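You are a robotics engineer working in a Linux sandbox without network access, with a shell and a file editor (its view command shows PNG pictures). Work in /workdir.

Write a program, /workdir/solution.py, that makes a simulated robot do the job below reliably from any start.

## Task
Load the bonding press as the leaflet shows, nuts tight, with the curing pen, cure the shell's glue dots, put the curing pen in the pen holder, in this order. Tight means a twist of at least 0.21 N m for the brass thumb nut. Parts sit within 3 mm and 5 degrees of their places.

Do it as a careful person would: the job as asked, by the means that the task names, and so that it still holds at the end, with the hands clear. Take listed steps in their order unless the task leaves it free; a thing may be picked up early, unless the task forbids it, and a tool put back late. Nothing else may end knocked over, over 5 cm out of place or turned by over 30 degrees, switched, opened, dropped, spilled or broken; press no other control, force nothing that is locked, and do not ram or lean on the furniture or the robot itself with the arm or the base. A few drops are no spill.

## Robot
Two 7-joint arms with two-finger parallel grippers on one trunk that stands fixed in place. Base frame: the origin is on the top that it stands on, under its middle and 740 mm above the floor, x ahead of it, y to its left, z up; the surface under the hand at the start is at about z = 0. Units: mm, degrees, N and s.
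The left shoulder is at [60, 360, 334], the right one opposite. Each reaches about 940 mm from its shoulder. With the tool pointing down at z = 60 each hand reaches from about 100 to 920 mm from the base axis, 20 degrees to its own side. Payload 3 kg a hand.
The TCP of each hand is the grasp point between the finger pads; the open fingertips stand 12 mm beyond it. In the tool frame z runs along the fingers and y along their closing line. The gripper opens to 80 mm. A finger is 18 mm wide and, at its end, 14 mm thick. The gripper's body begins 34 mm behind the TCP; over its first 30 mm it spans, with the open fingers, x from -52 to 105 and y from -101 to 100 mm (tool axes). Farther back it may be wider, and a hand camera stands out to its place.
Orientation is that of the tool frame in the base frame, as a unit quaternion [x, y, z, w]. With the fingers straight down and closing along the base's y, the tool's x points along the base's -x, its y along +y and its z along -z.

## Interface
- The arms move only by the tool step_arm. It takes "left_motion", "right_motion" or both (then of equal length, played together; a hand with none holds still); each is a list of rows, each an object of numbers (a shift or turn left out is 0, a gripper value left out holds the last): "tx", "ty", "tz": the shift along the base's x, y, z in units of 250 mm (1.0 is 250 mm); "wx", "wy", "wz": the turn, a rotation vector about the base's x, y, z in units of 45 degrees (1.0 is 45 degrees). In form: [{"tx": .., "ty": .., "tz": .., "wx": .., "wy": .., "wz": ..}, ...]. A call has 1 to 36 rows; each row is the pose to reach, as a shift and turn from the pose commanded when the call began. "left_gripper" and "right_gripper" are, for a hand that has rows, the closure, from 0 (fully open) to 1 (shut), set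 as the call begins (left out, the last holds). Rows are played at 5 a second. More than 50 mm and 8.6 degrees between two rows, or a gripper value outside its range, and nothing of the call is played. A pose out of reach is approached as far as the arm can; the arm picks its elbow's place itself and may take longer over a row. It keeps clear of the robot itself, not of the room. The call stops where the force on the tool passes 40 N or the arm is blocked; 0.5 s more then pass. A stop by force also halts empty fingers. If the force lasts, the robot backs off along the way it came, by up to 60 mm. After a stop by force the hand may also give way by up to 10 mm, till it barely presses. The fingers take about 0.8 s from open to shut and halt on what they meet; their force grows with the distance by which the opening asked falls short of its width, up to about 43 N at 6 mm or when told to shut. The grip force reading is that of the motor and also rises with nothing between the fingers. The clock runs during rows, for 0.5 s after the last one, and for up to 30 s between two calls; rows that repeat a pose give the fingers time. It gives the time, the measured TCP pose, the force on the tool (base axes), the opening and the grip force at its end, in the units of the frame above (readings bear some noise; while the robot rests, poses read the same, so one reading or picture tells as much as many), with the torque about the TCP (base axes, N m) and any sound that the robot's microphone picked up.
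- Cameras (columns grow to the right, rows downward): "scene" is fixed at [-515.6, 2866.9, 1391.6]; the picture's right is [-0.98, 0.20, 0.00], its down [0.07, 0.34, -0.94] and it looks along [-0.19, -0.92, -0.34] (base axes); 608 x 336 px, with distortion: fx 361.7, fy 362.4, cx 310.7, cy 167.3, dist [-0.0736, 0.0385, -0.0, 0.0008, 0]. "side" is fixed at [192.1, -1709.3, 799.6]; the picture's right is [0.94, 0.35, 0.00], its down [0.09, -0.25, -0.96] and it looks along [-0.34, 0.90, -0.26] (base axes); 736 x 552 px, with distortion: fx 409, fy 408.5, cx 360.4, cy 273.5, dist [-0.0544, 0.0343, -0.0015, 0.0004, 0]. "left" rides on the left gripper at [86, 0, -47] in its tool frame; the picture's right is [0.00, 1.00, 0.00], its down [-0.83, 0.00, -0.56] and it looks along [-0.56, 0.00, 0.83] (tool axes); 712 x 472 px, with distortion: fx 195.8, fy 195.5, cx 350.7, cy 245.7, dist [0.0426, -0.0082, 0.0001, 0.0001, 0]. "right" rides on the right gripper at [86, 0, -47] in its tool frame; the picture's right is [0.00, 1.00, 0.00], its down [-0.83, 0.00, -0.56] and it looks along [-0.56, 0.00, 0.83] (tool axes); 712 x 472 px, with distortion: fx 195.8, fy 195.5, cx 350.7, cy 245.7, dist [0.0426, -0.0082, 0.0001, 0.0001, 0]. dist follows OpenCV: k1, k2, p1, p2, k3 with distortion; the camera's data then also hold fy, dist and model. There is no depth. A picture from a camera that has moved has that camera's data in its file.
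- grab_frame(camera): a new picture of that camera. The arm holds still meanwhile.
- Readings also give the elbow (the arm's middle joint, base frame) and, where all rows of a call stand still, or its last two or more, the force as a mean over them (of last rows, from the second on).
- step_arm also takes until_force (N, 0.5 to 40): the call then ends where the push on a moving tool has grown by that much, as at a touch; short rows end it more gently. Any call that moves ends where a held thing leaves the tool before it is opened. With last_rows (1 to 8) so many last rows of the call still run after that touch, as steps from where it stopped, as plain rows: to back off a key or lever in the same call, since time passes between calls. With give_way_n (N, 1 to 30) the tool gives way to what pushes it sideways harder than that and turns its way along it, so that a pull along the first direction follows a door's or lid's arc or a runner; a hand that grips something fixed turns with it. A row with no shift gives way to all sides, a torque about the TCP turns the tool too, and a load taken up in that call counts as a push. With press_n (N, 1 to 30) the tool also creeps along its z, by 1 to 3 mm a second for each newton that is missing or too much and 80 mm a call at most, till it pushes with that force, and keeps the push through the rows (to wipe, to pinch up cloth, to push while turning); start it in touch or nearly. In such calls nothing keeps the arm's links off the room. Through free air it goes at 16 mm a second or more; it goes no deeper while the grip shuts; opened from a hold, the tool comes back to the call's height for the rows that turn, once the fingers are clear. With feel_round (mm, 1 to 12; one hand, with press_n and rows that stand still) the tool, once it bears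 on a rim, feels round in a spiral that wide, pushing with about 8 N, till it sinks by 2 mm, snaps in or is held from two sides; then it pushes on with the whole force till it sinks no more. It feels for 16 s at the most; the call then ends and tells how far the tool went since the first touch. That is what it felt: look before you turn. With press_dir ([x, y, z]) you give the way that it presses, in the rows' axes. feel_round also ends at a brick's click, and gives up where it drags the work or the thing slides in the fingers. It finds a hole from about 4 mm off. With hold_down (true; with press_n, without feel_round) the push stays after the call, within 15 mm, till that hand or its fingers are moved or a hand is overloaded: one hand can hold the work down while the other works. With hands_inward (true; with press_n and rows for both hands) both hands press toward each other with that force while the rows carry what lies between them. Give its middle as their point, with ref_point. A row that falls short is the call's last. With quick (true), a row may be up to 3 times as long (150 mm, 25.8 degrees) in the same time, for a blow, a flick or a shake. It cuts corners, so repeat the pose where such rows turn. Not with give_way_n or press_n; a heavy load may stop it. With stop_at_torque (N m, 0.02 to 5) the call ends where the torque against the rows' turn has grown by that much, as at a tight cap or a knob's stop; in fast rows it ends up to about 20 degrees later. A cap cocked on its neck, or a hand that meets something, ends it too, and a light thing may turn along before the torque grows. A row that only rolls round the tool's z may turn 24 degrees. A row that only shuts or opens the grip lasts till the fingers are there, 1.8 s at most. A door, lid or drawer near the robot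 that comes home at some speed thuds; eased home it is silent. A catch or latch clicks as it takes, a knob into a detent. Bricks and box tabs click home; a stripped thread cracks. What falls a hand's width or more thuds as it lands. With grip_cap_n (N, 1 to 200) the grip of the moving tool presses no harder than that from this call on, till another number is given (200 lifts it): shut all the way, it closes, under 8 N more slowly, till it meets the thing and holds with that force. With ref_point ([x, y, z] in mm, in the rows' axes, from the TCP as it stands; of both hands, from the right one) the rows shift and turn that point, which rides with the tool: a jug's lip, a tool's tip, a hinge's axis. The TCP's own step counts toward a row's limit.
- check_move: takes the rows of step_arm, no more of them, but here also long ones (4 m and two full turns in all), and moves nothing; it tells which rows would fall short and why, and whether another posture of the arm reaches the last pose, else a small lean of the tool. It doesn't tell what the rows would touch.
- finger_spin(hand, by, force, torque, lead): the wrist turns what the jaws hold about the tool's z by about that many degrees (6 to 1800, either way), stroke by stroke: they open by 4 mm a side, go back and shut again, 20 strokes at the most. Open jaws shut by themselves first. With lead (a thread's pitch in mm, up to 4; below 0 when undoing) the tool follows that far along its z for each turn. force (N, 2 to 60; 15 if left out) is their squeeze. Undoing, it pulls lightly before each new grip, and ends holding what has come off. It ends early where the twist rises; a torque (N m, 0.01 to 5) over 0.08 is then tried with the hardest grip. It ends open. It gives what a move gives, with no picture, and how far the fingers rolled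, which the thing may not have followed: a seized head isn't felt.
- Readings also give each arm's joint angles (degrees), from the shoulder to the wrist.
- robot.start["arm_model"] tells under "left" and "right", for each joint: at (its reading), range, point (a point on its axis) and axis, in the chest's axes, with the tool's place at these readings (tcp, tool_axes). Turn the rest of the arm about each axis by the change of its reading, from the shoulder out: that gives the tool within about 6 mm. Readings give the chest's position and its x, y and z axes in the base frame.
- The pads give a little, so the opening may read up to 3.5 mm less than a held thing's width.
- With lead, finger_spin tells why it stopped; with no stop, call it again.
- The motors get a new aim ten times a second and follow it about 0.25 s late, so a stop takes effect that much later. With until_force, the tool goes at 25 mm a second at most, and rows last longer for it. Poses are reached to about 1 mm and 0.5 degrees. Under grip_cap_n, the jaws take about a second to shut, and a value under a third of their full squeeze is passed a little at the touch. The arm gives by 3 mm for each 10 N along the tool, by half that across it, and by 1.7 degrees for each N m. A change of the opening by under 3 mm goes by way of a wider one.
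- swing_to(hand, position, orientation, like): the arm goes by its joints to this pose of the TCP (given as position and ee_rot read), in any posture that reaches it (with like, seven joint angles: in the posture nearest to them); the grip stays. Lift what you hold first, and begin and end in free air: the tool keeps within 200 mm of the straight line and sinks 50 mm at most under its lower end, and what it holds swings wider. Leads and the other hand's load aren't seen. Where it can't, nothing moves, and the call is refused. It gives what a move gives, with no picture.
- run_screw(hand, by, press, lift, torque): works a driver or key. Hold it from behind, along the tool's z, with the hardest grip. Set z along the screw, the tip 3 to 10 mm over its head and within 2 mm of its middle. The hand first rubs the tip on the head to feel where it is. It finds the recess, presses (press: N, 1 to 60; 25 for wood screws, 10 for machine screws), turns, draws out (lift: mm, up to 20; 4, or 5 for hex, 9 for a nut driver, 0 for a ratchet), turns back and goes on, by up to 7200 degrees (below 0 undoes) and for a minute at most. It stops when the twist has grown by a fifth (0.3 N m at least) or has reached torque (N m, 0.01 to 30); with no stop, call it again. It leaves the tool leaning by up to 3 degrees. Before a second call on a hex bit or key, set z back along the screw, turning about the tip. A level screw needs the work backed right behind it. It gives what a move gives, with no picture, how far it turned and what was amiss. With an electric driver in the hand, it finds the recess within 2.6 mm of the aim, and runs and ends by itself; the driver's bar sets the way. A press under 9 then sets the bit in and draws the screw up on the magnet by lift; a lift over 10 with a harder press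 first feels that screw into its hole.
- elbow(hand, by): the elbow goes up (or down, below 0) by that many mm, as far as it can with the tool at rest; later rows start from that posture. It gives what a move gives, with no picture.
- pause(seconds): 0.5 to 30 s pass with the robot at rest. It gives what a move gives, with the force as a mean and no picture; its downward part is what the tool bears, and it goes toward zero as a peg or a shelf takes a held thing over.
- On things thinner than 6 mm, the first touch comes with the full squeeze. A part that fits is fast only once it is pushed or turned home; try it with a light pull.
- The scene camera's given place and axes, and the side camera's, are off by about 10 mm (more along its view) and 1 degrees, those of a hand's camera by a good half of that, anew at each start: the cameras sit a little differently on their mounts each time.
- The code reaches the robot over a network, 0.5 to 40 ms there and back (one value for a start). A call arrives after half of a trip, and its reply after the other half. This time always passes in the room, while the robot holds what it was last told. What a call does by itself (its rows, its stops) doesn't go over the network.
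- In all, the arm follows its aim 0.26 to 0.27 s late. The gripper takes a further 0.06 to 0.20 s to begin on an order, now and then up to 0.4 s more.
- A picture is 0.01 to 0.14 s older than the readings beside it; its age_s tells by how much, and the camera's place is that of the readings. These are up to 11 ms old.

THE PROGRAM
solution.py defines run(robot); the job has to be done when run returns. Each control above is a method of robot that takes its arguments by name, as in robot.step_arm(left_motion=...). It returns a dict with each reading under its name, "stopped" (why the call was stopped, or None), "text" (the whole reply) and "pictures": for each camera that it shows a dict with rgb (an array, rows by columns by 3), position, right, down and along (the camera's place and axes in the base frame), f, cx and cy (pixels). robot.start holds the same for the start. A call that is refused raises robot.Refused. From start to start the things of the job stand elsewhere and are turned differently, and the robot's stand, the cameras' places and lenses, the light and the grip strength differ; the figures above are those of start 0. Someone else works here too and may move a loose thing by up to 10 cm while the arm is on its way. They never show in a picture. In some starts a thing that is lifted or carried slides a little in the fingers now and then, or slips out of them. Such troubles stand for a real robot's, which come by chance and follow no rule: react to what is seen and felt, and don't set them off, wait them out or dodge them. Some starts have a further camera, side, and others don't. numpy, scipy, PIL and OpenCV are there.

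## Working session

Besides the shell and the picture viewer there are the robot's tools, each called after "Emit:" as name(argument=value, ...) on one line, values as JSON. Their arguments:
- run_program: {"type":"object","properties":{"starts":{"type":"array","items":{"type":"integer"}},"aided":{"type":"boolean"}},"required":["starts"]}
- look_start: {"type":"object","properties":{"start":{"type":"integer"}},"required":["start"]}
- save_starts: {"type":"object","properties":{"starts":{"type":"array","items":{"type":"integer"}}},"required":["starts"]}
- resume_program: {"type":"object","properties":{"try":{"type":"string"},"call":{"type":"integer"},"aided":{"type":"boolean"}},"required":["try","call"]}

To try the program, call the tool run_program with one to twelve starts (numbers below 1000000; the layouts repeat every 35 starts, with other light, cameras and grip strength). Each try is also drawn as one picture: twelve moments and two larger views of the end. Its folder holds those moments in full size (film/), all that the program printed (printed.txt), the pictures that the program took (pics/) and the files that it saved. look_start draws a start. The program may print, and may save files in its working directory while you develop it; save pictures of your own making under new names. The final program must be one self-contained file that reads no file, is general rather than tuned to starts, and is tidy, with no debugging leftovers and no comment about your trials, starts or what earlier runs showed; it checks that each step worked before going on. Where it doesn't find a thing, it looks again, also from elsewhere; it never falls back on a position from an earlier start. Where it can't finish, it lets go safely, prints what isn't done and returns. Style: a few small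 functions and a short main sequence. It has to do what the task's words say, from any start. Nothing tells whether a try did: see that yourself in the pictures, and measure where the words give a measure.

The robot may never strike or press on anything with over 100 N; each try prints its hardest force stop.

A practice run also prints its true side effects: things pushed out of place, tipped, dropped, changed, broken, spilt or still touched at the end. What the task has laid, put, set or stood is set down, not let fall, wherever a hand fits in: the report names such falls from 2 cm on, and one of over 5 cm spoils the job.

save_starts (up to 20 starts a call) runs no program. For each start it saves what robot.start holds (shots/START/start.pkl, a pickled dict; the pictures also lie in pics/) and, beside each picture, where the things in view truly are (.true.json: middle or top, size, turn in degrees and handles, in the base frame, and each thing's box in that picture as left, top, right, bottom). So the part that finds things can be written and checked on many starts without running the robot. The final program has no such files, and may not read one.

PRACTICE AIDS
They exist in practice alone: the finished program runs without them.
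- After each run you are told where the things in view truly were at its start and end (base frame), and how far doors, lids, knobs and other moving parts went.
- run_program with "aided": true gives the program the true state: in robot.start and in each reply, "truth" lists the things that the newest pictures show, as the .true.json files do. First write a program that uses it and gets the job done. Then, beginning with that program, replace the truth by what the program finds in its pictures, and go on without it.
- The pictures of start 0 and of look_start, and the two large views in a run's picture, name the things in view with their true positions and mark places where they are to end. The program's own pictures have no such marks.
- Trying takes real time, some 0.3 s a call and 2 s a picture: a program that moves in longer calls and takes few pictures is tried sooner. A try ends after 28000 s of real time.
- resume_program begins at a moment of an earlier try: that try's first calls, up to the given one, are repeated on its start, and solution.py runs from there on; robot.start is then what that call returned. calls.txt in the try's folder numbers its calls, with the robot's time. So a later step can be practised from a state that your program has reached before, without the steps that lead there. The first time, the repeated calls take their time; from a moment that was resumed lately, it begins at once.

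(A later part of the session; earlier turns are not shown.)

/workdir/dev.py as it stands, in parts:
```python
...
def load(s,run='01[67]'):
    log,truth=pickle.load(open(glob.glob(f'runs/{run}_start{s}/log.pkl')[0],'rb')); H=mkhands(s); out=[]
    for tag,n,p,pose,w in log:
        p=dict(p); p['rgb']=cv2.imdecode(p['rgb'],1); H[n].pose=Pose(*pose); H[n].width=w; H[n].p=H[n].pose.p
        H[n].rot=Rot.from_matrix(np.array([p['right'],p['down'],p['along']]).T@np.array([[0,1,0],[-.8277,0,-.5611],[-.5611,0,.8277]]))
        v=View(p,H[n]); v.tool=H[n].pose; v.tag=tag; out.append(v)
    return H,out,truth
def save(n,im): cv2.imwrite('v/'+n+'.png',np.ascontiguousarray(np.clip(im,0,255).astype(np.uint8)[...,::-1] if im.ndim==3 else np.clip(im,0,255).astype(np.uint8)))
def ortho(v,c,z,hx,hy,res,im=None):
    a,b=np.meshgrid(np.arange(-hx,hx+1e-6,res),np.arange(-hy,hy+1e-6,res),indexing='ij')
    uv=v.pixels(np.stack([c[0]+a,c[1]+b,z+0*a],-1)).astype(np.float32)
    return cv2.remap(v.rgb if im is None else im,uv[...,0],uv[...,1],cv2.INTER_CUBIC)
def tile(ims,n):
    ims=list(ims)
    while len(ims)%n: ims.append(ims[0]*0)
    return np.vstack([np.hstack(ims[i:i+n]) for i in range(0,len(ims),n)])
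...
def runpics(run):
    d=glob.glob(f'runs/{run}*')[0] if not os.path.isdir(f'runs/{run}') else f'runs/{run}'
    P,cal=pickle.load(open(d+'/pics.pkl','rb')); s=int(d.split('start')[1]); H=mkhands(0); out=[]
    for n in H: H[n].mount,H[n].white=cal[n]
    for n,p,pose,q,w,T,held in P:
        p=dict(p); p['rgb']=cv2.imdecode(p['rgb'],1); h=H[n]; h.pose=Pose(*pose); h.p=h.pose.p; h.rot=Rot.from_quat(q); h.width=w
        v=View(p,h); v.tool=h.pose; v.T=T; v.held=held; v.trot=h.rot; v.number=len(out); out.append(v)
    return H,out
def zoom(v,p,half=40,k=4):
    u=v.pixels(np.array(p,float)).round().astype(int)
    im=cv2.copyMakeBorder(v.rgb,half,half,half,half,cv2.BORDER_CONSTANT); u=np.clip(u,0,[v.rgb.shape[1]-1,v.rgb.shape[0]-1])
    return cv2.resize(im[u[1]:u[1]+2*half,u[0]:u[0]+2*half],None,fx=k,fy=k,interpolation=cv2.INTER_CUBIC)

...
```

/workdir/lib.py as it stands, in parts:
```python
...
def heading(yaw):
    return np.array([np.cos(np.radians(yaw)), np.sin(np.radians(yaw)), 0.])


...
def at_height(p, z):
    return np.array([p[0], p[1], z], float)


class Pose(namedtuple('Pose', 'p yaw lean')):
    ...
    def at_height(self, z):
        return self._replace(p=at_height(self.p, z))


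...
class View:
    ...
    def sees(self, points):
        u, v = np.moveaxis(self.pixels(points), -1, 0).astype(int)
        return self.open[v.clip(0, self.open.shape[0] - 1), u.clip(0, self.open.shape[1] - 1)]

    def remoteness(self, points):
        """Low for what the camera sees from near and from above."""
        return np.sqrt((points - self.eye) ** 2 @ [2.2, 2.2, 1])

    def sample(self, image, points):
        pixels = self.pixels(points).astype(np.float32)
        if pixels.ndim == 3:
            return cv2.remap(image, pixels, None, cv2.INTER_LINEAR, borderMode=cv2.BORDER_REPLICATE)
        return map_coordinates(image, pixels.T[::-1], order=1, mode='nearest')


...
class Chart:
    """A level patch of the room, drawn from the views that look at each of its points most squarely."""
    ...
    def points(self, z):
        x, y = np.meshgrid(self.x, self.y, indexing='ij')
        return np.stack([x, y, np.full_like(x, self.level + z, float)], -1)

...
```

```bash
cd /workdir && for s in 48 49; do echo "== $s"; ./lg 040_start$s . 210 | grep -v "^ *[0-9]* *-> \[\]\|choose\|-> False\|-> True\|move_aside" | sed '/Traceback/,$d' | tail -18;  done; python -u - <<'E'
from dev import *
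ims=[]
for s in (48,49):
    H,V=runpics(f'040_start{s}')
    for v in V[-3:]: ims.append(cv2.resize(v.rgb,None,fx=.8,fy=.8)); print(v.number,[t['name'][:12] for t in v.T])
save('a',tile(ims,3))
E
```

```text
== 48
  595   STOP l (439.0,-264.6,16.0 y-60 l-0) F [0.0, -0.8, 0.4] 6 :  
  598   -> [l w44 (542.6,304.9,16.0 y-76 l0)->(520.0,355.1,16.0 y-90 l-0)] 
  621   ->  width 25.0
  623    ->  #56 w25.0 held [ 0.3  0.  16.1] centre [518.5 353.4  35.2] TRUE[543.0, 305.0, 5.0] y-76.0 t0 z[0.0, 9.0]
  629   STOP l (520.6,355.3,16.2 y-90 l0) F [0.8, -0.1, 0.2] 6 :  
  632   -> [l w42 (520.0,378.1,16.2 y90 l46)->(398.3,-186.7,55.0 y-135 l-44)] 
  653   ->  width 25.0
  662    ->  #56 w25.0 held [ 4.1  0.  28.1] centre [ 391.2 -195.1   63.9] TRUE[543.0, 305.0, 5.0] y-76.0 t0 z[0.0, 9.0]
  669   STOP l (398.0,-186.3,54.6 y-135 l-44) F [0.0, 0.1, 0.2] 5 :  
  683 SHOT END <end [ 390.  -194.9    0. ] y-135.0> [387.0, -197.0, 32.0] 45.0 90 [0.0, 64.0]
  701   -> [l w42 (382.9,-202.0,54.0 y-135 l56)->(505.6,369.5,21.9 y-45 l-26)] 
  718   ->  width 25.5
  724  STOP l (504.5,370.7,56.2 y-45 l-26) F [0.4, 0.6, -0.4] 26 : the held thing left the tool 
  726 STOP l (505.2,370.7,15.1 y-45 l-26) F [0.3, -0.3, 0.1] 11 :  
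  740   -> [r w76 (441.3,45.6,16.2 y97 l40)->(430.0,65.4,90.0 y90 l-50)] 
  763   ->  width 57.5
  767    ->  #63 w57.5 held [18.8  0.  36.9] centre [429.3  74.9  82.4] TRUE[446.0, 8.0, 7.0] y96.0 t0 z[0.0, 13.0]
  773   STOP r (431.3,65.0,90.3 y90 l-50) F [0.3, 0.5, 0.9] 5 :  
== 49
  689   STOP l (370.8,124.8,15.9 y-90 l-0) F [-0.3, 0.1, 0.6] 5 :  
  702   -> [r w42 (370.0,148.1,16.2 y90 l46)->(378.3,116.9,55.0 y135 l-44)] 
  726   ->  width 25.0
  730    ->  #70 w25.0 held [ 4.3  0.  28.6] centre [370.  124.4  62.3] TRUE[450.0, -74.0, 5.0] y-135.0 t180 z[0.0, 9.0]
  737   STOP r (378.7,116.0,55.9 y135 l-44) F [0.5, -0.2, 0.2] 5 :  
  740   -> [r w42 (362.9,132.2,54.0 y135 l60)->(435.6,-89.3,21.9 y45 l-22)] 
  758   ->  width 25.0
  763    ->  #70 w25.0 held [-41.6   0.   36. ] centre [449.  -74.7  42.8] TRUE[450.0, -74.0, 5.0] y-135.0 t180 z[0.0, 9.0]
  769   STOP r (436.4,-88.5,22.1 y45 l-22) F [0.0, 0.3, -0.6] 6 :  
  783 SHOT AGAIN_DISPLAY <display [451. -74.   0.] y45.0> [451.0, -74.0, 5.0] 46.0 0 [0.0, 9.0]
  810   -> [l w76 (413.5,344.6,16.2 y-2 l40)->(430.0,54.8,90.0 y-90 l-50)] 
  828   ->  width 57.6
  834    ->  #77 w57.6 held [19.   0.  36.6] centre [432.   45.   82.6] TRUE[375.0, 345.0, 7.0] y-2.0 t0 z[0.0, 13.0]
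  840   STOP l (430.3,54.6,91.0 y-90 l-50) F [-1.1, -1.0, 0.4] 5 :  
  854 SHOT END <end [430.   45.1   0. ] y-90.0> [430.0, 45.0, 52.0] 90.0 90 [0.0, 104.0]
  862   -> [l w76 (430.0,35.6,90.0 y-90 l62)->(380.0,152.2,23.8 y-90 l-23)] 
  874   ->  width 57.6
  877    ->  #82 w57.6 held [-75.2   0.   50.8] centre [380.9 116.6  55. ] TRUE[430.0, 45.0, 52.0] y90.0 t90 z[0.0, 104.0]
64 []
65 []
66 []
83 []
84 []
85 []
```

View /workdir/v/a.png

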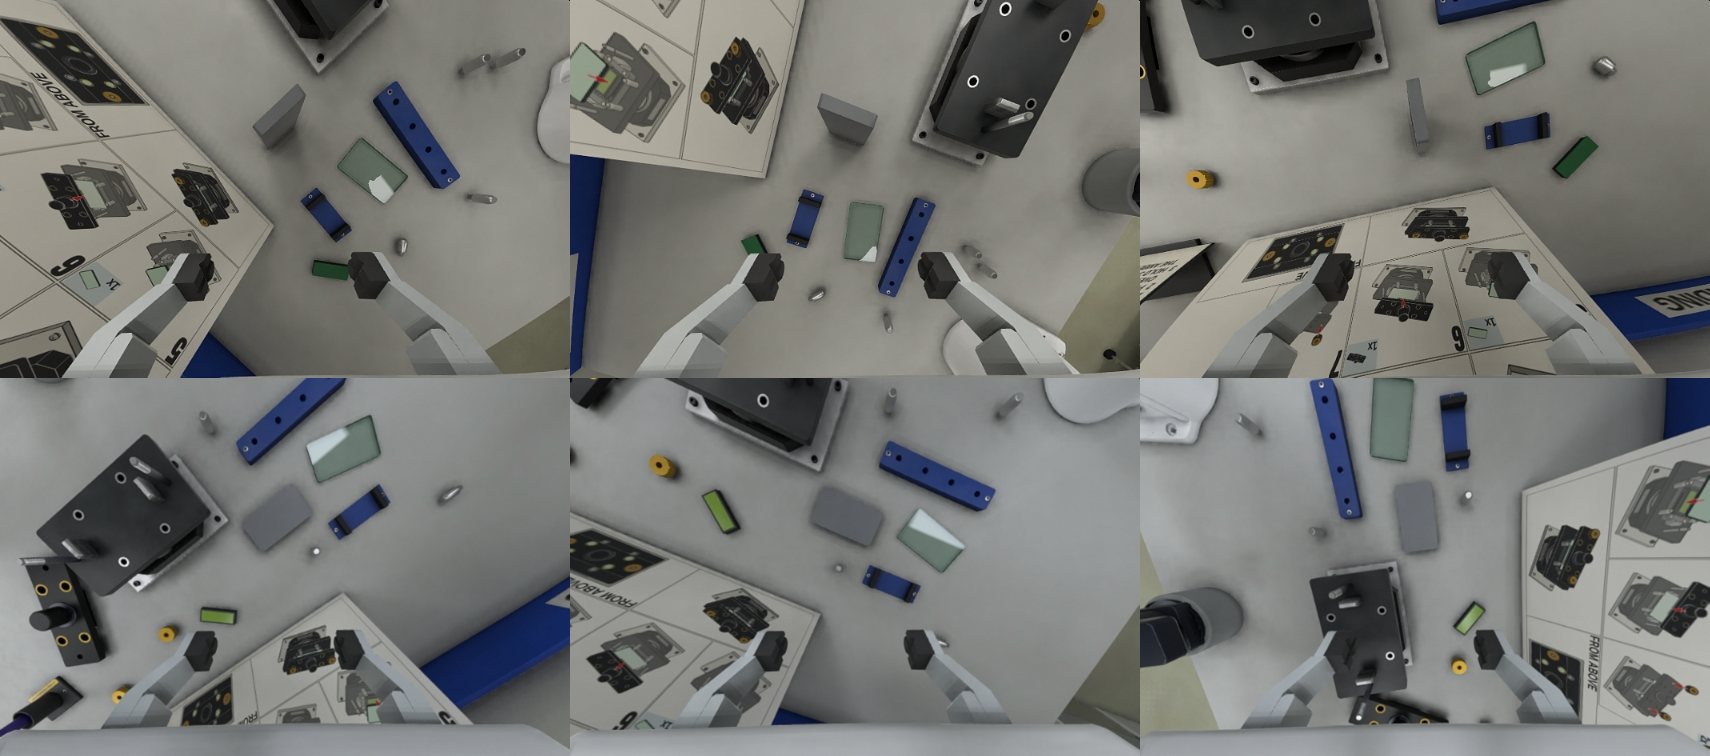

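```bash
cd /workdir && for s in 48 49; do echo "== $s"; sed '/Traceback/,$d' runs/040_start$s/log.txt | tail -8 | cut -c1-200;  tail -22 runs/040_start$s/calls.txt | cut -c1-200; done
```

```text
== 48
  740  take [r w76 (441.3,45.6,16.2 y97 l40)->(430.0,65.4,90.0 y90 l-50)]
  763   ->  width 57.5
  767  lower right <end [430.   75.1   0. ] y90.0>
  767   check_hold right
  767    ->  #63 w57.5 held [18.8  0.  36.9] centre [429.3  74.9  82.4] TRUE[446.0, 8.0, 7.0] y96.0 t0 z[0.0, 13.0]
  773   STOP r (431.3,65.0,90.3 y90 l-50) F [0.3, 0.5, 0.9] 5 :  
  773   -> True (431.3,65.0,90.3 y90 l-50) F[0.3, 0.5, 0.9]
  776  -> True 
460 759.5 s step_arm
461 761.2 s step_arm
462 762.6 s step_arm
463 766.6 s step_arm
464 767.6 s step_arm
465 768.5 s step_arm
466 769.5 s step_arm
467 770.4 s step_arm
468 771.3 s step_arm
469 773.0 s step_arm
470 774.1 s step_arm
471 775.2 s step_arm
472 776.2 s step_arm
473 776.3 s check_move
474 780.1 s step_arm
475 780.1 s grab_frame
476 780.3 s check_move
477 783.3 s step_arm
478 783.3 s grab_frame
479 783.5 s check_move
480 788.1 s step_arm
481 788.1 s grab_frame
== 49
  862   -> [l w76 (430.0,35.6,90.0 y-90 l62)->(380.0,152.2,23.8 y-90 l-23)] 
  862  take [l w76 (430.0,35.6,90.0 y-90 l62)->(380.0,152.2,23.8 y-90 l-23)]
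  874   ->  width 57.6
  877  lower left <shell [380.  115.1   0. ] y90.0>
  877   check_hold left
  877    ->  #82 w57.6 held [-75.2   0.   50.8] centre [380.9 116.6  55. ] TRUE[430.0, 45.0, 52.0] y90.0 t90 z[0.0, 104.0]
  884   -> True (381.1,152.0,19.1 y-90 l-23) F[-1.1, 0.9, 2.4]
  887  -> True 
582 870.3 s step_arm
583 872.2 s step_arm
584 873.5 s step_arm
585 877.2 s step_arm
586 878.5 s step_arm
587 879.5 s step_arm
588 880.4 s step_arm
589 881.3 s step_arm
590 882.2 s step_arm
591 884.0 s step_arm
592 885.1 s step_arm
593 886.4 s step_arm
594 887.3 s step_arm
595 887.4 s check_move
596 890.5 s step_arm
597 890.5 s grab_frame
598 890.6 s check_move
599 893.4 s step_arm
600 893.4 s grab_frame
601 893.5 s check_move
602 898.1 s step_arm
603 898.1 s grab_frame
```

```bash
cd /workdir && python -u - <<'E'
from dev import *
rows=[]
for s in (46,47,48,49):
    H,V=runpics(f'040_start{s}'); SS=pickle.load(open(f'runs/040_start{s}/shots.pkl','rb'))
    for S in SS:
        t=S[1]; print(s,S[0],t['centre'],t['yaw'],t['tilt'],S[2:5])
        if 'PIN' in S[0] or 'NUT' in S[0]:
            if S[0] in('PIN','NUT') and s not in (47,): continue
            ns=(S[2][:2]+S[3]+S[4]); ims=[zoom(V[n],t['centre'],32,2.2)[:140,:140] for n in ns]
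            while len(ims)<6: ims.append(ims[0]*0)
            cv2.putText(ims[0],f'{s} {S[0][:10]}',(2,12),0,.4,(255,0,0))
            rows+=ims
save('a',tile(rows,12))
E
```

```text
46 PIN [356.0, 107.0, 16.0] 109.0 0 ([22, 23, 24], [25, 26], [27, 28])
46 NUT [260.0, -231.0, 7.0] 136.0 0 ([29, 30, 31], [32, 33], [34, 35])
46 END [401.0, -60.0, 32.0] -7.0 90 ([36, 37, 38], [39, 40], [41, 42])
46 UPTURNED_DISPLAY [520.0, 361.0, 5.0] -45.0 180 ([43, 44, 45], [46, 47], [48, 49])
47 PIN [359.0, 63.0, 16.0] 5.0 0 ([22, 23, 24], [25, 26], [27, 28])
47 LYING_PIN [283.0, -86.0, 7.0] -90.0 90 ([29, 30, 31], [32, 33], [34, 35])
47 UPTURNED_PIN [280.0, -19.0, 16.0] -146.0 180 ([36, 37, 38], [39, 40], [41, 42])
47 LYING_PIN [283.0, -86.0, 7.0] 90.0 90 ([43, 44, 45], [46, 47], [48, 49])
47 NUT [349.0, -42.0, 7.0] 176.0 0 ([50, 51, 52], [53, 54], [55, 56])
47 NUT_ON_RIM [350.0, -1.0, 14.0] -180.0 90 ([57, 58, 59], [60, 61], [62, 63])
47 UPTURNED_NUT [371.0, -75.0, 7.0] 135.0 180 ([64, 65, 66], [67, 68], [69, 70])
47 NUT_ON_RIM [345.0, -1.0, 14.0] 178.0 90 ([71, 72, 73], [74, 75], [76, 77])
47 NUT [370.0, -74.0, 7.0] 165.0 0 ([78, 79, 80], [81, 82], [83, 84])
47 END [299.0, -15.0, 32.0] -50.0 90 ([85, 86, 87], [88, 89], [90, 91])
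47 UPTURNED_DISPLAY [300.0, -15.0, 5.0] -45.0 180 ([92, 93, 94], [95, 96], [97, 98])
48 PIN [283.0, 62.0, 16.0] 30.0 0 ([22, 23, 24], [25, 26], [27, 28])
48 LYING_PIN [395.0, 354.0, 7.0] -47.0 90 ([29, 30, 31], [32, 33], [34, 35])
48 UPTURNED_PIN [426.0, -283.0, 16.0] 140.0 180 ([36, 37, 38], [39, 40], [41, 42])
48 LYING_PIN [392.0, 358.0, 7.0] 135.0 90 ([43, 44, 45], [46, 47], [48, 49])
48 NUT [444.0, -184.0, 7.0] -148.0 0 ([50, 51, 52], [53, 54], [55, 56])
48 END [387.0, -197.0, 32.0] 45.0 90 ([57, 58, 59], [60, 61], [62, 63])
49 PIN [417.0, 117.0, 16.0] 18.0 0 ([22, 23, 24], [25, 26], [27, 28])
49 LYING_PIN [522.0, 358.0, 7.0] 2.0 90 ([29, 30, 31], [32, 33], [34, 35])
49 UPTURNED_PIN [516.0, 356.0, 16.0] 49.0 180 ([36, 37, 38], [39, 40], [41, 42])
49 LYING_PIN [519.0, 358.0, 7.0] 0.0 90 ([43, 44, 45], [46, 47], [48, 49])
49 NUT [490.0, -164.0, 7.0] -10.0 0 ([50, 51, 52], [53, 54], [55, 56])
49 END [370.0, 125.0, 32.0] -35.0 90 ([57, 58, 59], [60, 61], [62, 63])
49 UPTURNED_DISPLAY [450.0, -74.0, 5.0] -135.0 180 ([64, 65, 66], [67, 68], [69, 70])
49 AGAIN_DISPLAY [451.0, -74.0, 5.0] 46.0 0 ([71, 72, 73], [74, 75], [76, 77])
49 END [430.0, 45.0, 52.0] 90.0 90 ([78, 79, 80], [81, 82], [])
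```

View /workdir/v/a.png

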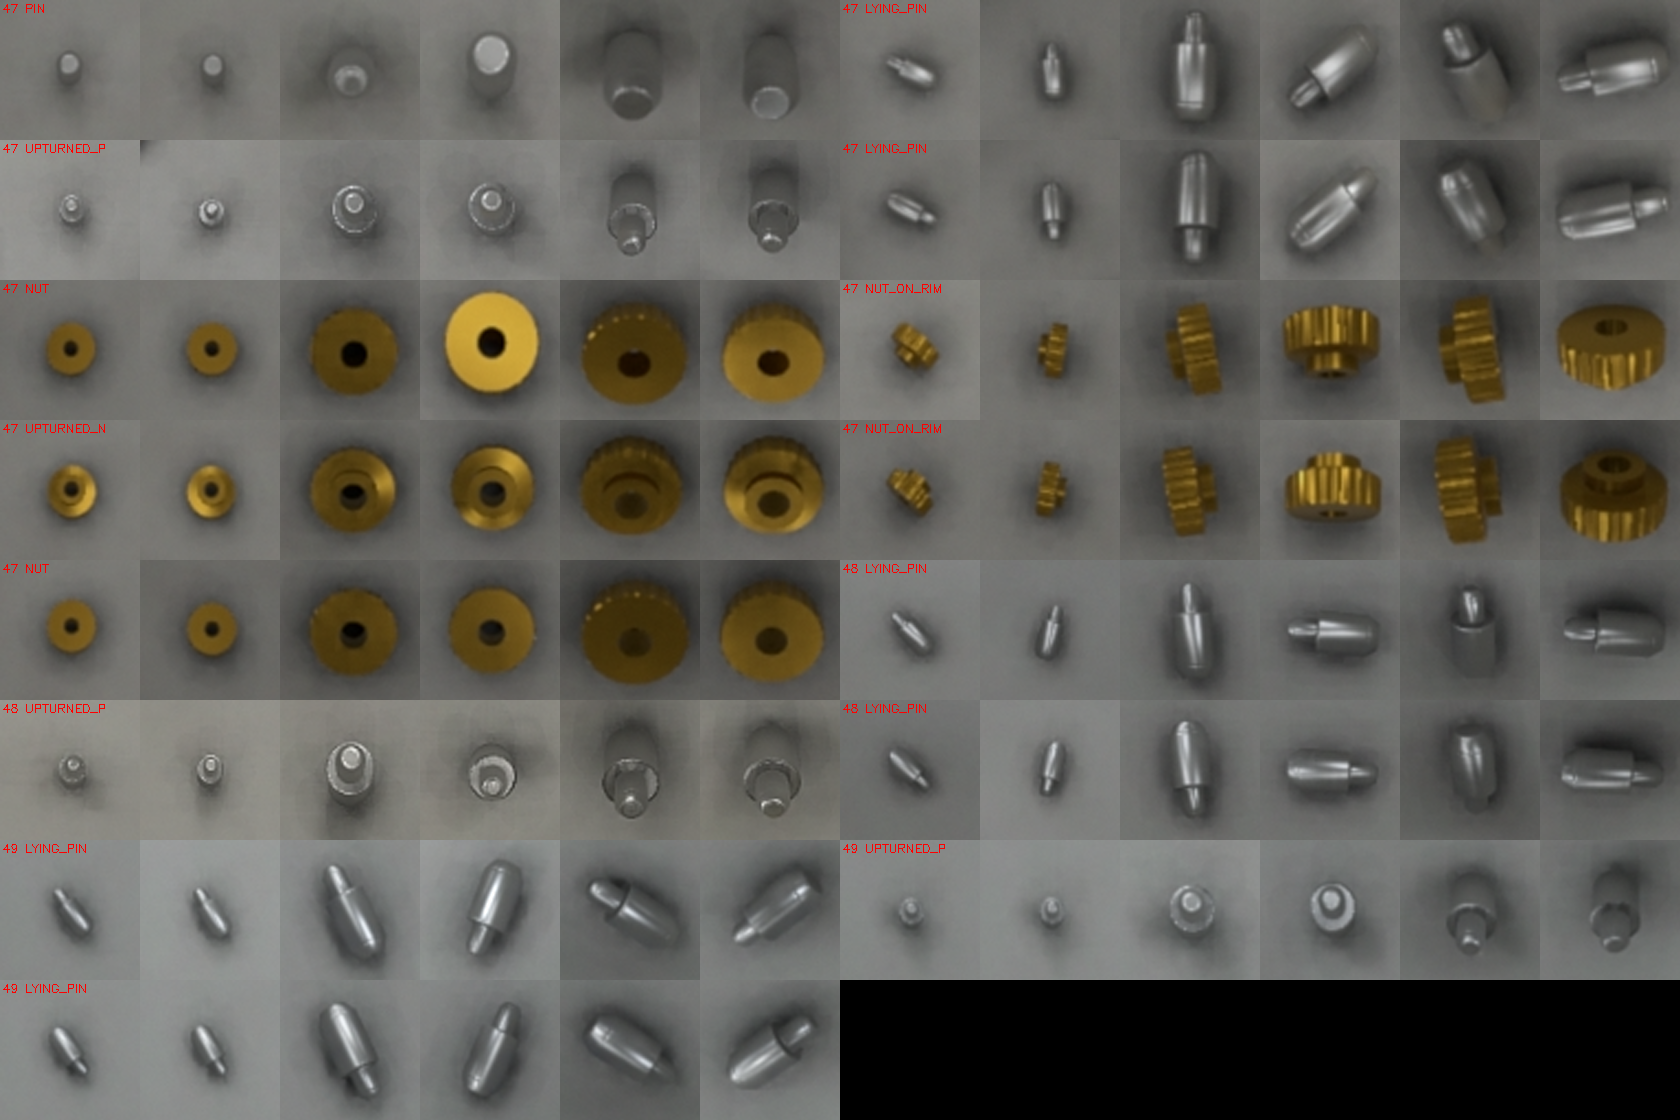

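```bash
cd /workdir && python -u - <<'E'
from dev import *
ims=[]
for run,ns,c,z in (('040_start47',[60,61,74,75],None,14),):
    H,V=runpics(run)
    for n,c in ((60,(350,-1)),(61,(350,-1)),(74,(345,-1)),(75,(345,-1))): ims.append(ortho(V[n],c,14,25,25,.2))
    for n in (67,68,69,70): ims.append(ortho(V[n],(371,-75),14,25,25,.2))
    for n in (39,40,41,42): ims.append(ortho(V[n],(280,-19),31,25,25,.2))
    for n in (39,40,41,42): ims.append(ortho(V[n],(280,-19),21,25,25,.2))
    for n in (92,95,96,97): ims.append(ortho(V[n],(300,-15),9,50,50,.4))
H,V=runpics('040_start49')
for n in (83,84,85,83): ims.append(ortho(V[n],(380,115),13,75,75,.6))
ims=[i.copy() for i in ims]
for i in ims:
    for k in range(0,251,25): i[k,:6]=255; i[:6,k]=255
    i[125,120:131]=(255,0,0); i[120:131,125]=(255,0,0)
save('a',tile(ims,6))
E
```

```text
(no output)
```

View /workdir/v/a.png

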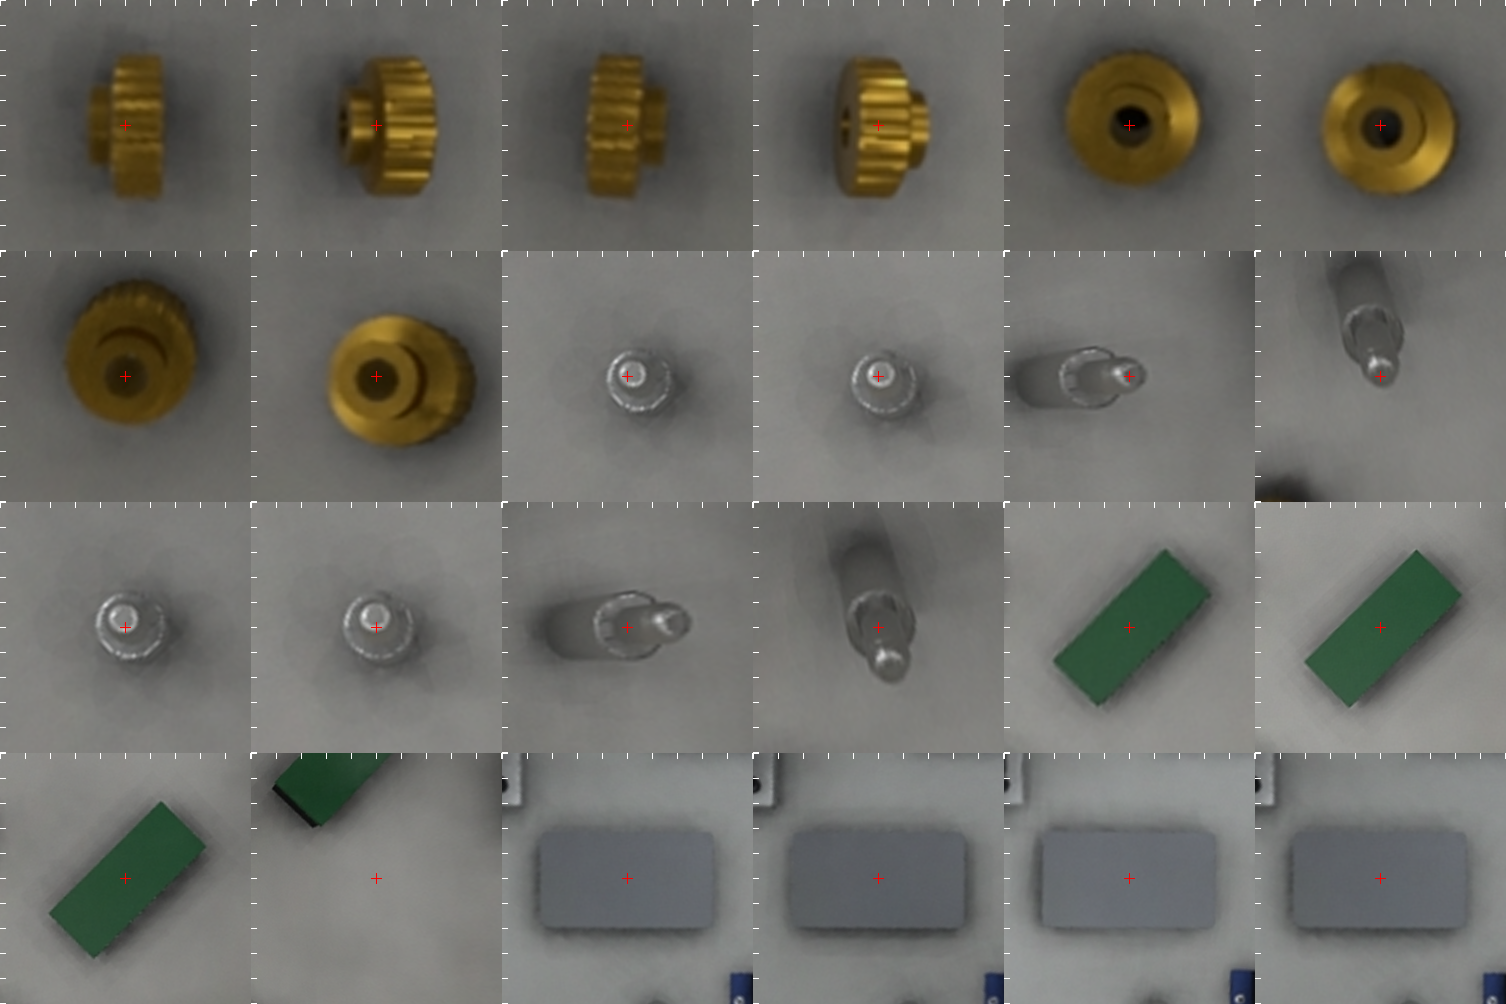

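```bash
cd /workdir && python -u - <<'E'
from dev import *
def col(v,p,r=5):
    c=v.sample(np.float32(v.rgb),Chart(np.array(p,float),(r,r),1).points(0)).mean((0,1))/v.hand.white
    h=cv2.cvtColor(np.float32([[c]]),cv2.COLOR_RGB2HSV)[0,0]; return c,round(h[0]),round(float(h[1]*h[2]),3), round(float((c[2]-c[0])/c.mean()),3)
H,V=runpics('040_start49')
for n in (83,84,85): print('shell',col(V[n],(380,115,13)),'bench',col(V[n],(380,30,0)))
for n in (64,67): print('disp',col(V[n],(450,-74,9)))
for r,c,ns in (('040_start47',(300,-15,9),(92,95)),('040_start46',(520,361,9),(43,46))):
    H,V=runpics(r)
    for n in ns: print('disp',col(V[n],c))
for d in sorted(glob.glob('runs/038*')):
    H,V=runpics(d[5:])
    best=None
    for v in V[:14]:
        for t in v.T:
            if 'shell' in t['name'] and v.sees(np.array(t['centre'])) and (best is None or v.remoteness(np.array(t['centre']))<best[0]): best=v.remoteness(np.array(t['centre'])),v,t
    _,v,t=best; c=np.array(t['centre']); print(d,col(v,at_height(c,3)),'bench',col(v,at_height(c+50*heading(t['yaw']+90),0),3)[3])
E
```

```text
shell (array([0.68, 0.7 , 0.74]), 224, 0.058, 0.082) bench (array([0.98, 0.98, 0.98]), 157, 0.005, 0.003)
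shell (array([0.64, 0.65, 0.69]), 224, 0.052, 0.079) bench (array([0.92, 0.93, 0.92]), 103, 0.005, -0.002)
shell (array([0.74, 0.76, 0.81]), 221, 0.063, 0.081) bench (array([1.03, 1.04, 1.04]), 196, 0.01, 0.009)
disp (array([0.32, 0.57, 0.4 ]), 140, 0.248, 0.189)
disp (array([0.34, 0.55, 0.41]), 139, 0.21, 0.151)
disp (array([0.31, 0.56, 0.39]), 140, 0.246, 0.198)
disp (array([0.33, 0.59, 0.41]), 140, 0.26, 0.197)
disp (array([0.27, 0.55, 0.36]), 139, 0.279, 0.227)
disp (array([0.29, 0.53, 0.37]), 140, 0.232, 0.199)
runs/038_start35 (array([0.67, 0.69, 0.72]), 222, 0.049, 0.07) bench -0.014
runs/038_start36 (array([0.77, 0.79, 0.84]), 227, 0.068, 0.085) bench 0.02
runs/038_start37 (array([0.69, 0.7 , 0.74]), 227, 0.05, 0.07) bench -0.009
runs/038_start38 (array([0.68, 0.7 , 0.74]), 221, 0.06, 0.085) bench 0.025
runs/038_start39 (array([0.72, 0.74, 0.78]), 227, 0.061, 0.082) bench 0.005
runs/038_start40 (array([0.72, 0.73, 0.78]), 230, 0.064, 0.086) bench -0.001
runs/038_start41 (array([0.73, 0.75, 0.8 ]), 230, 0.064, 0.085) bench -0.002
runs/038_start42 (array([0.73, 0.75, 0.79]), 226, 0.056, 0.074) bench 0.034
runs/038_start44 (array([0.72, 0.74, 0.79]), 227, 0.065, 0.087) bench 0.004
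runs/038_start56 (array([0.64, 0.66, 0.7 ]), 227, 0.058, 0.087) bench 0.018
```

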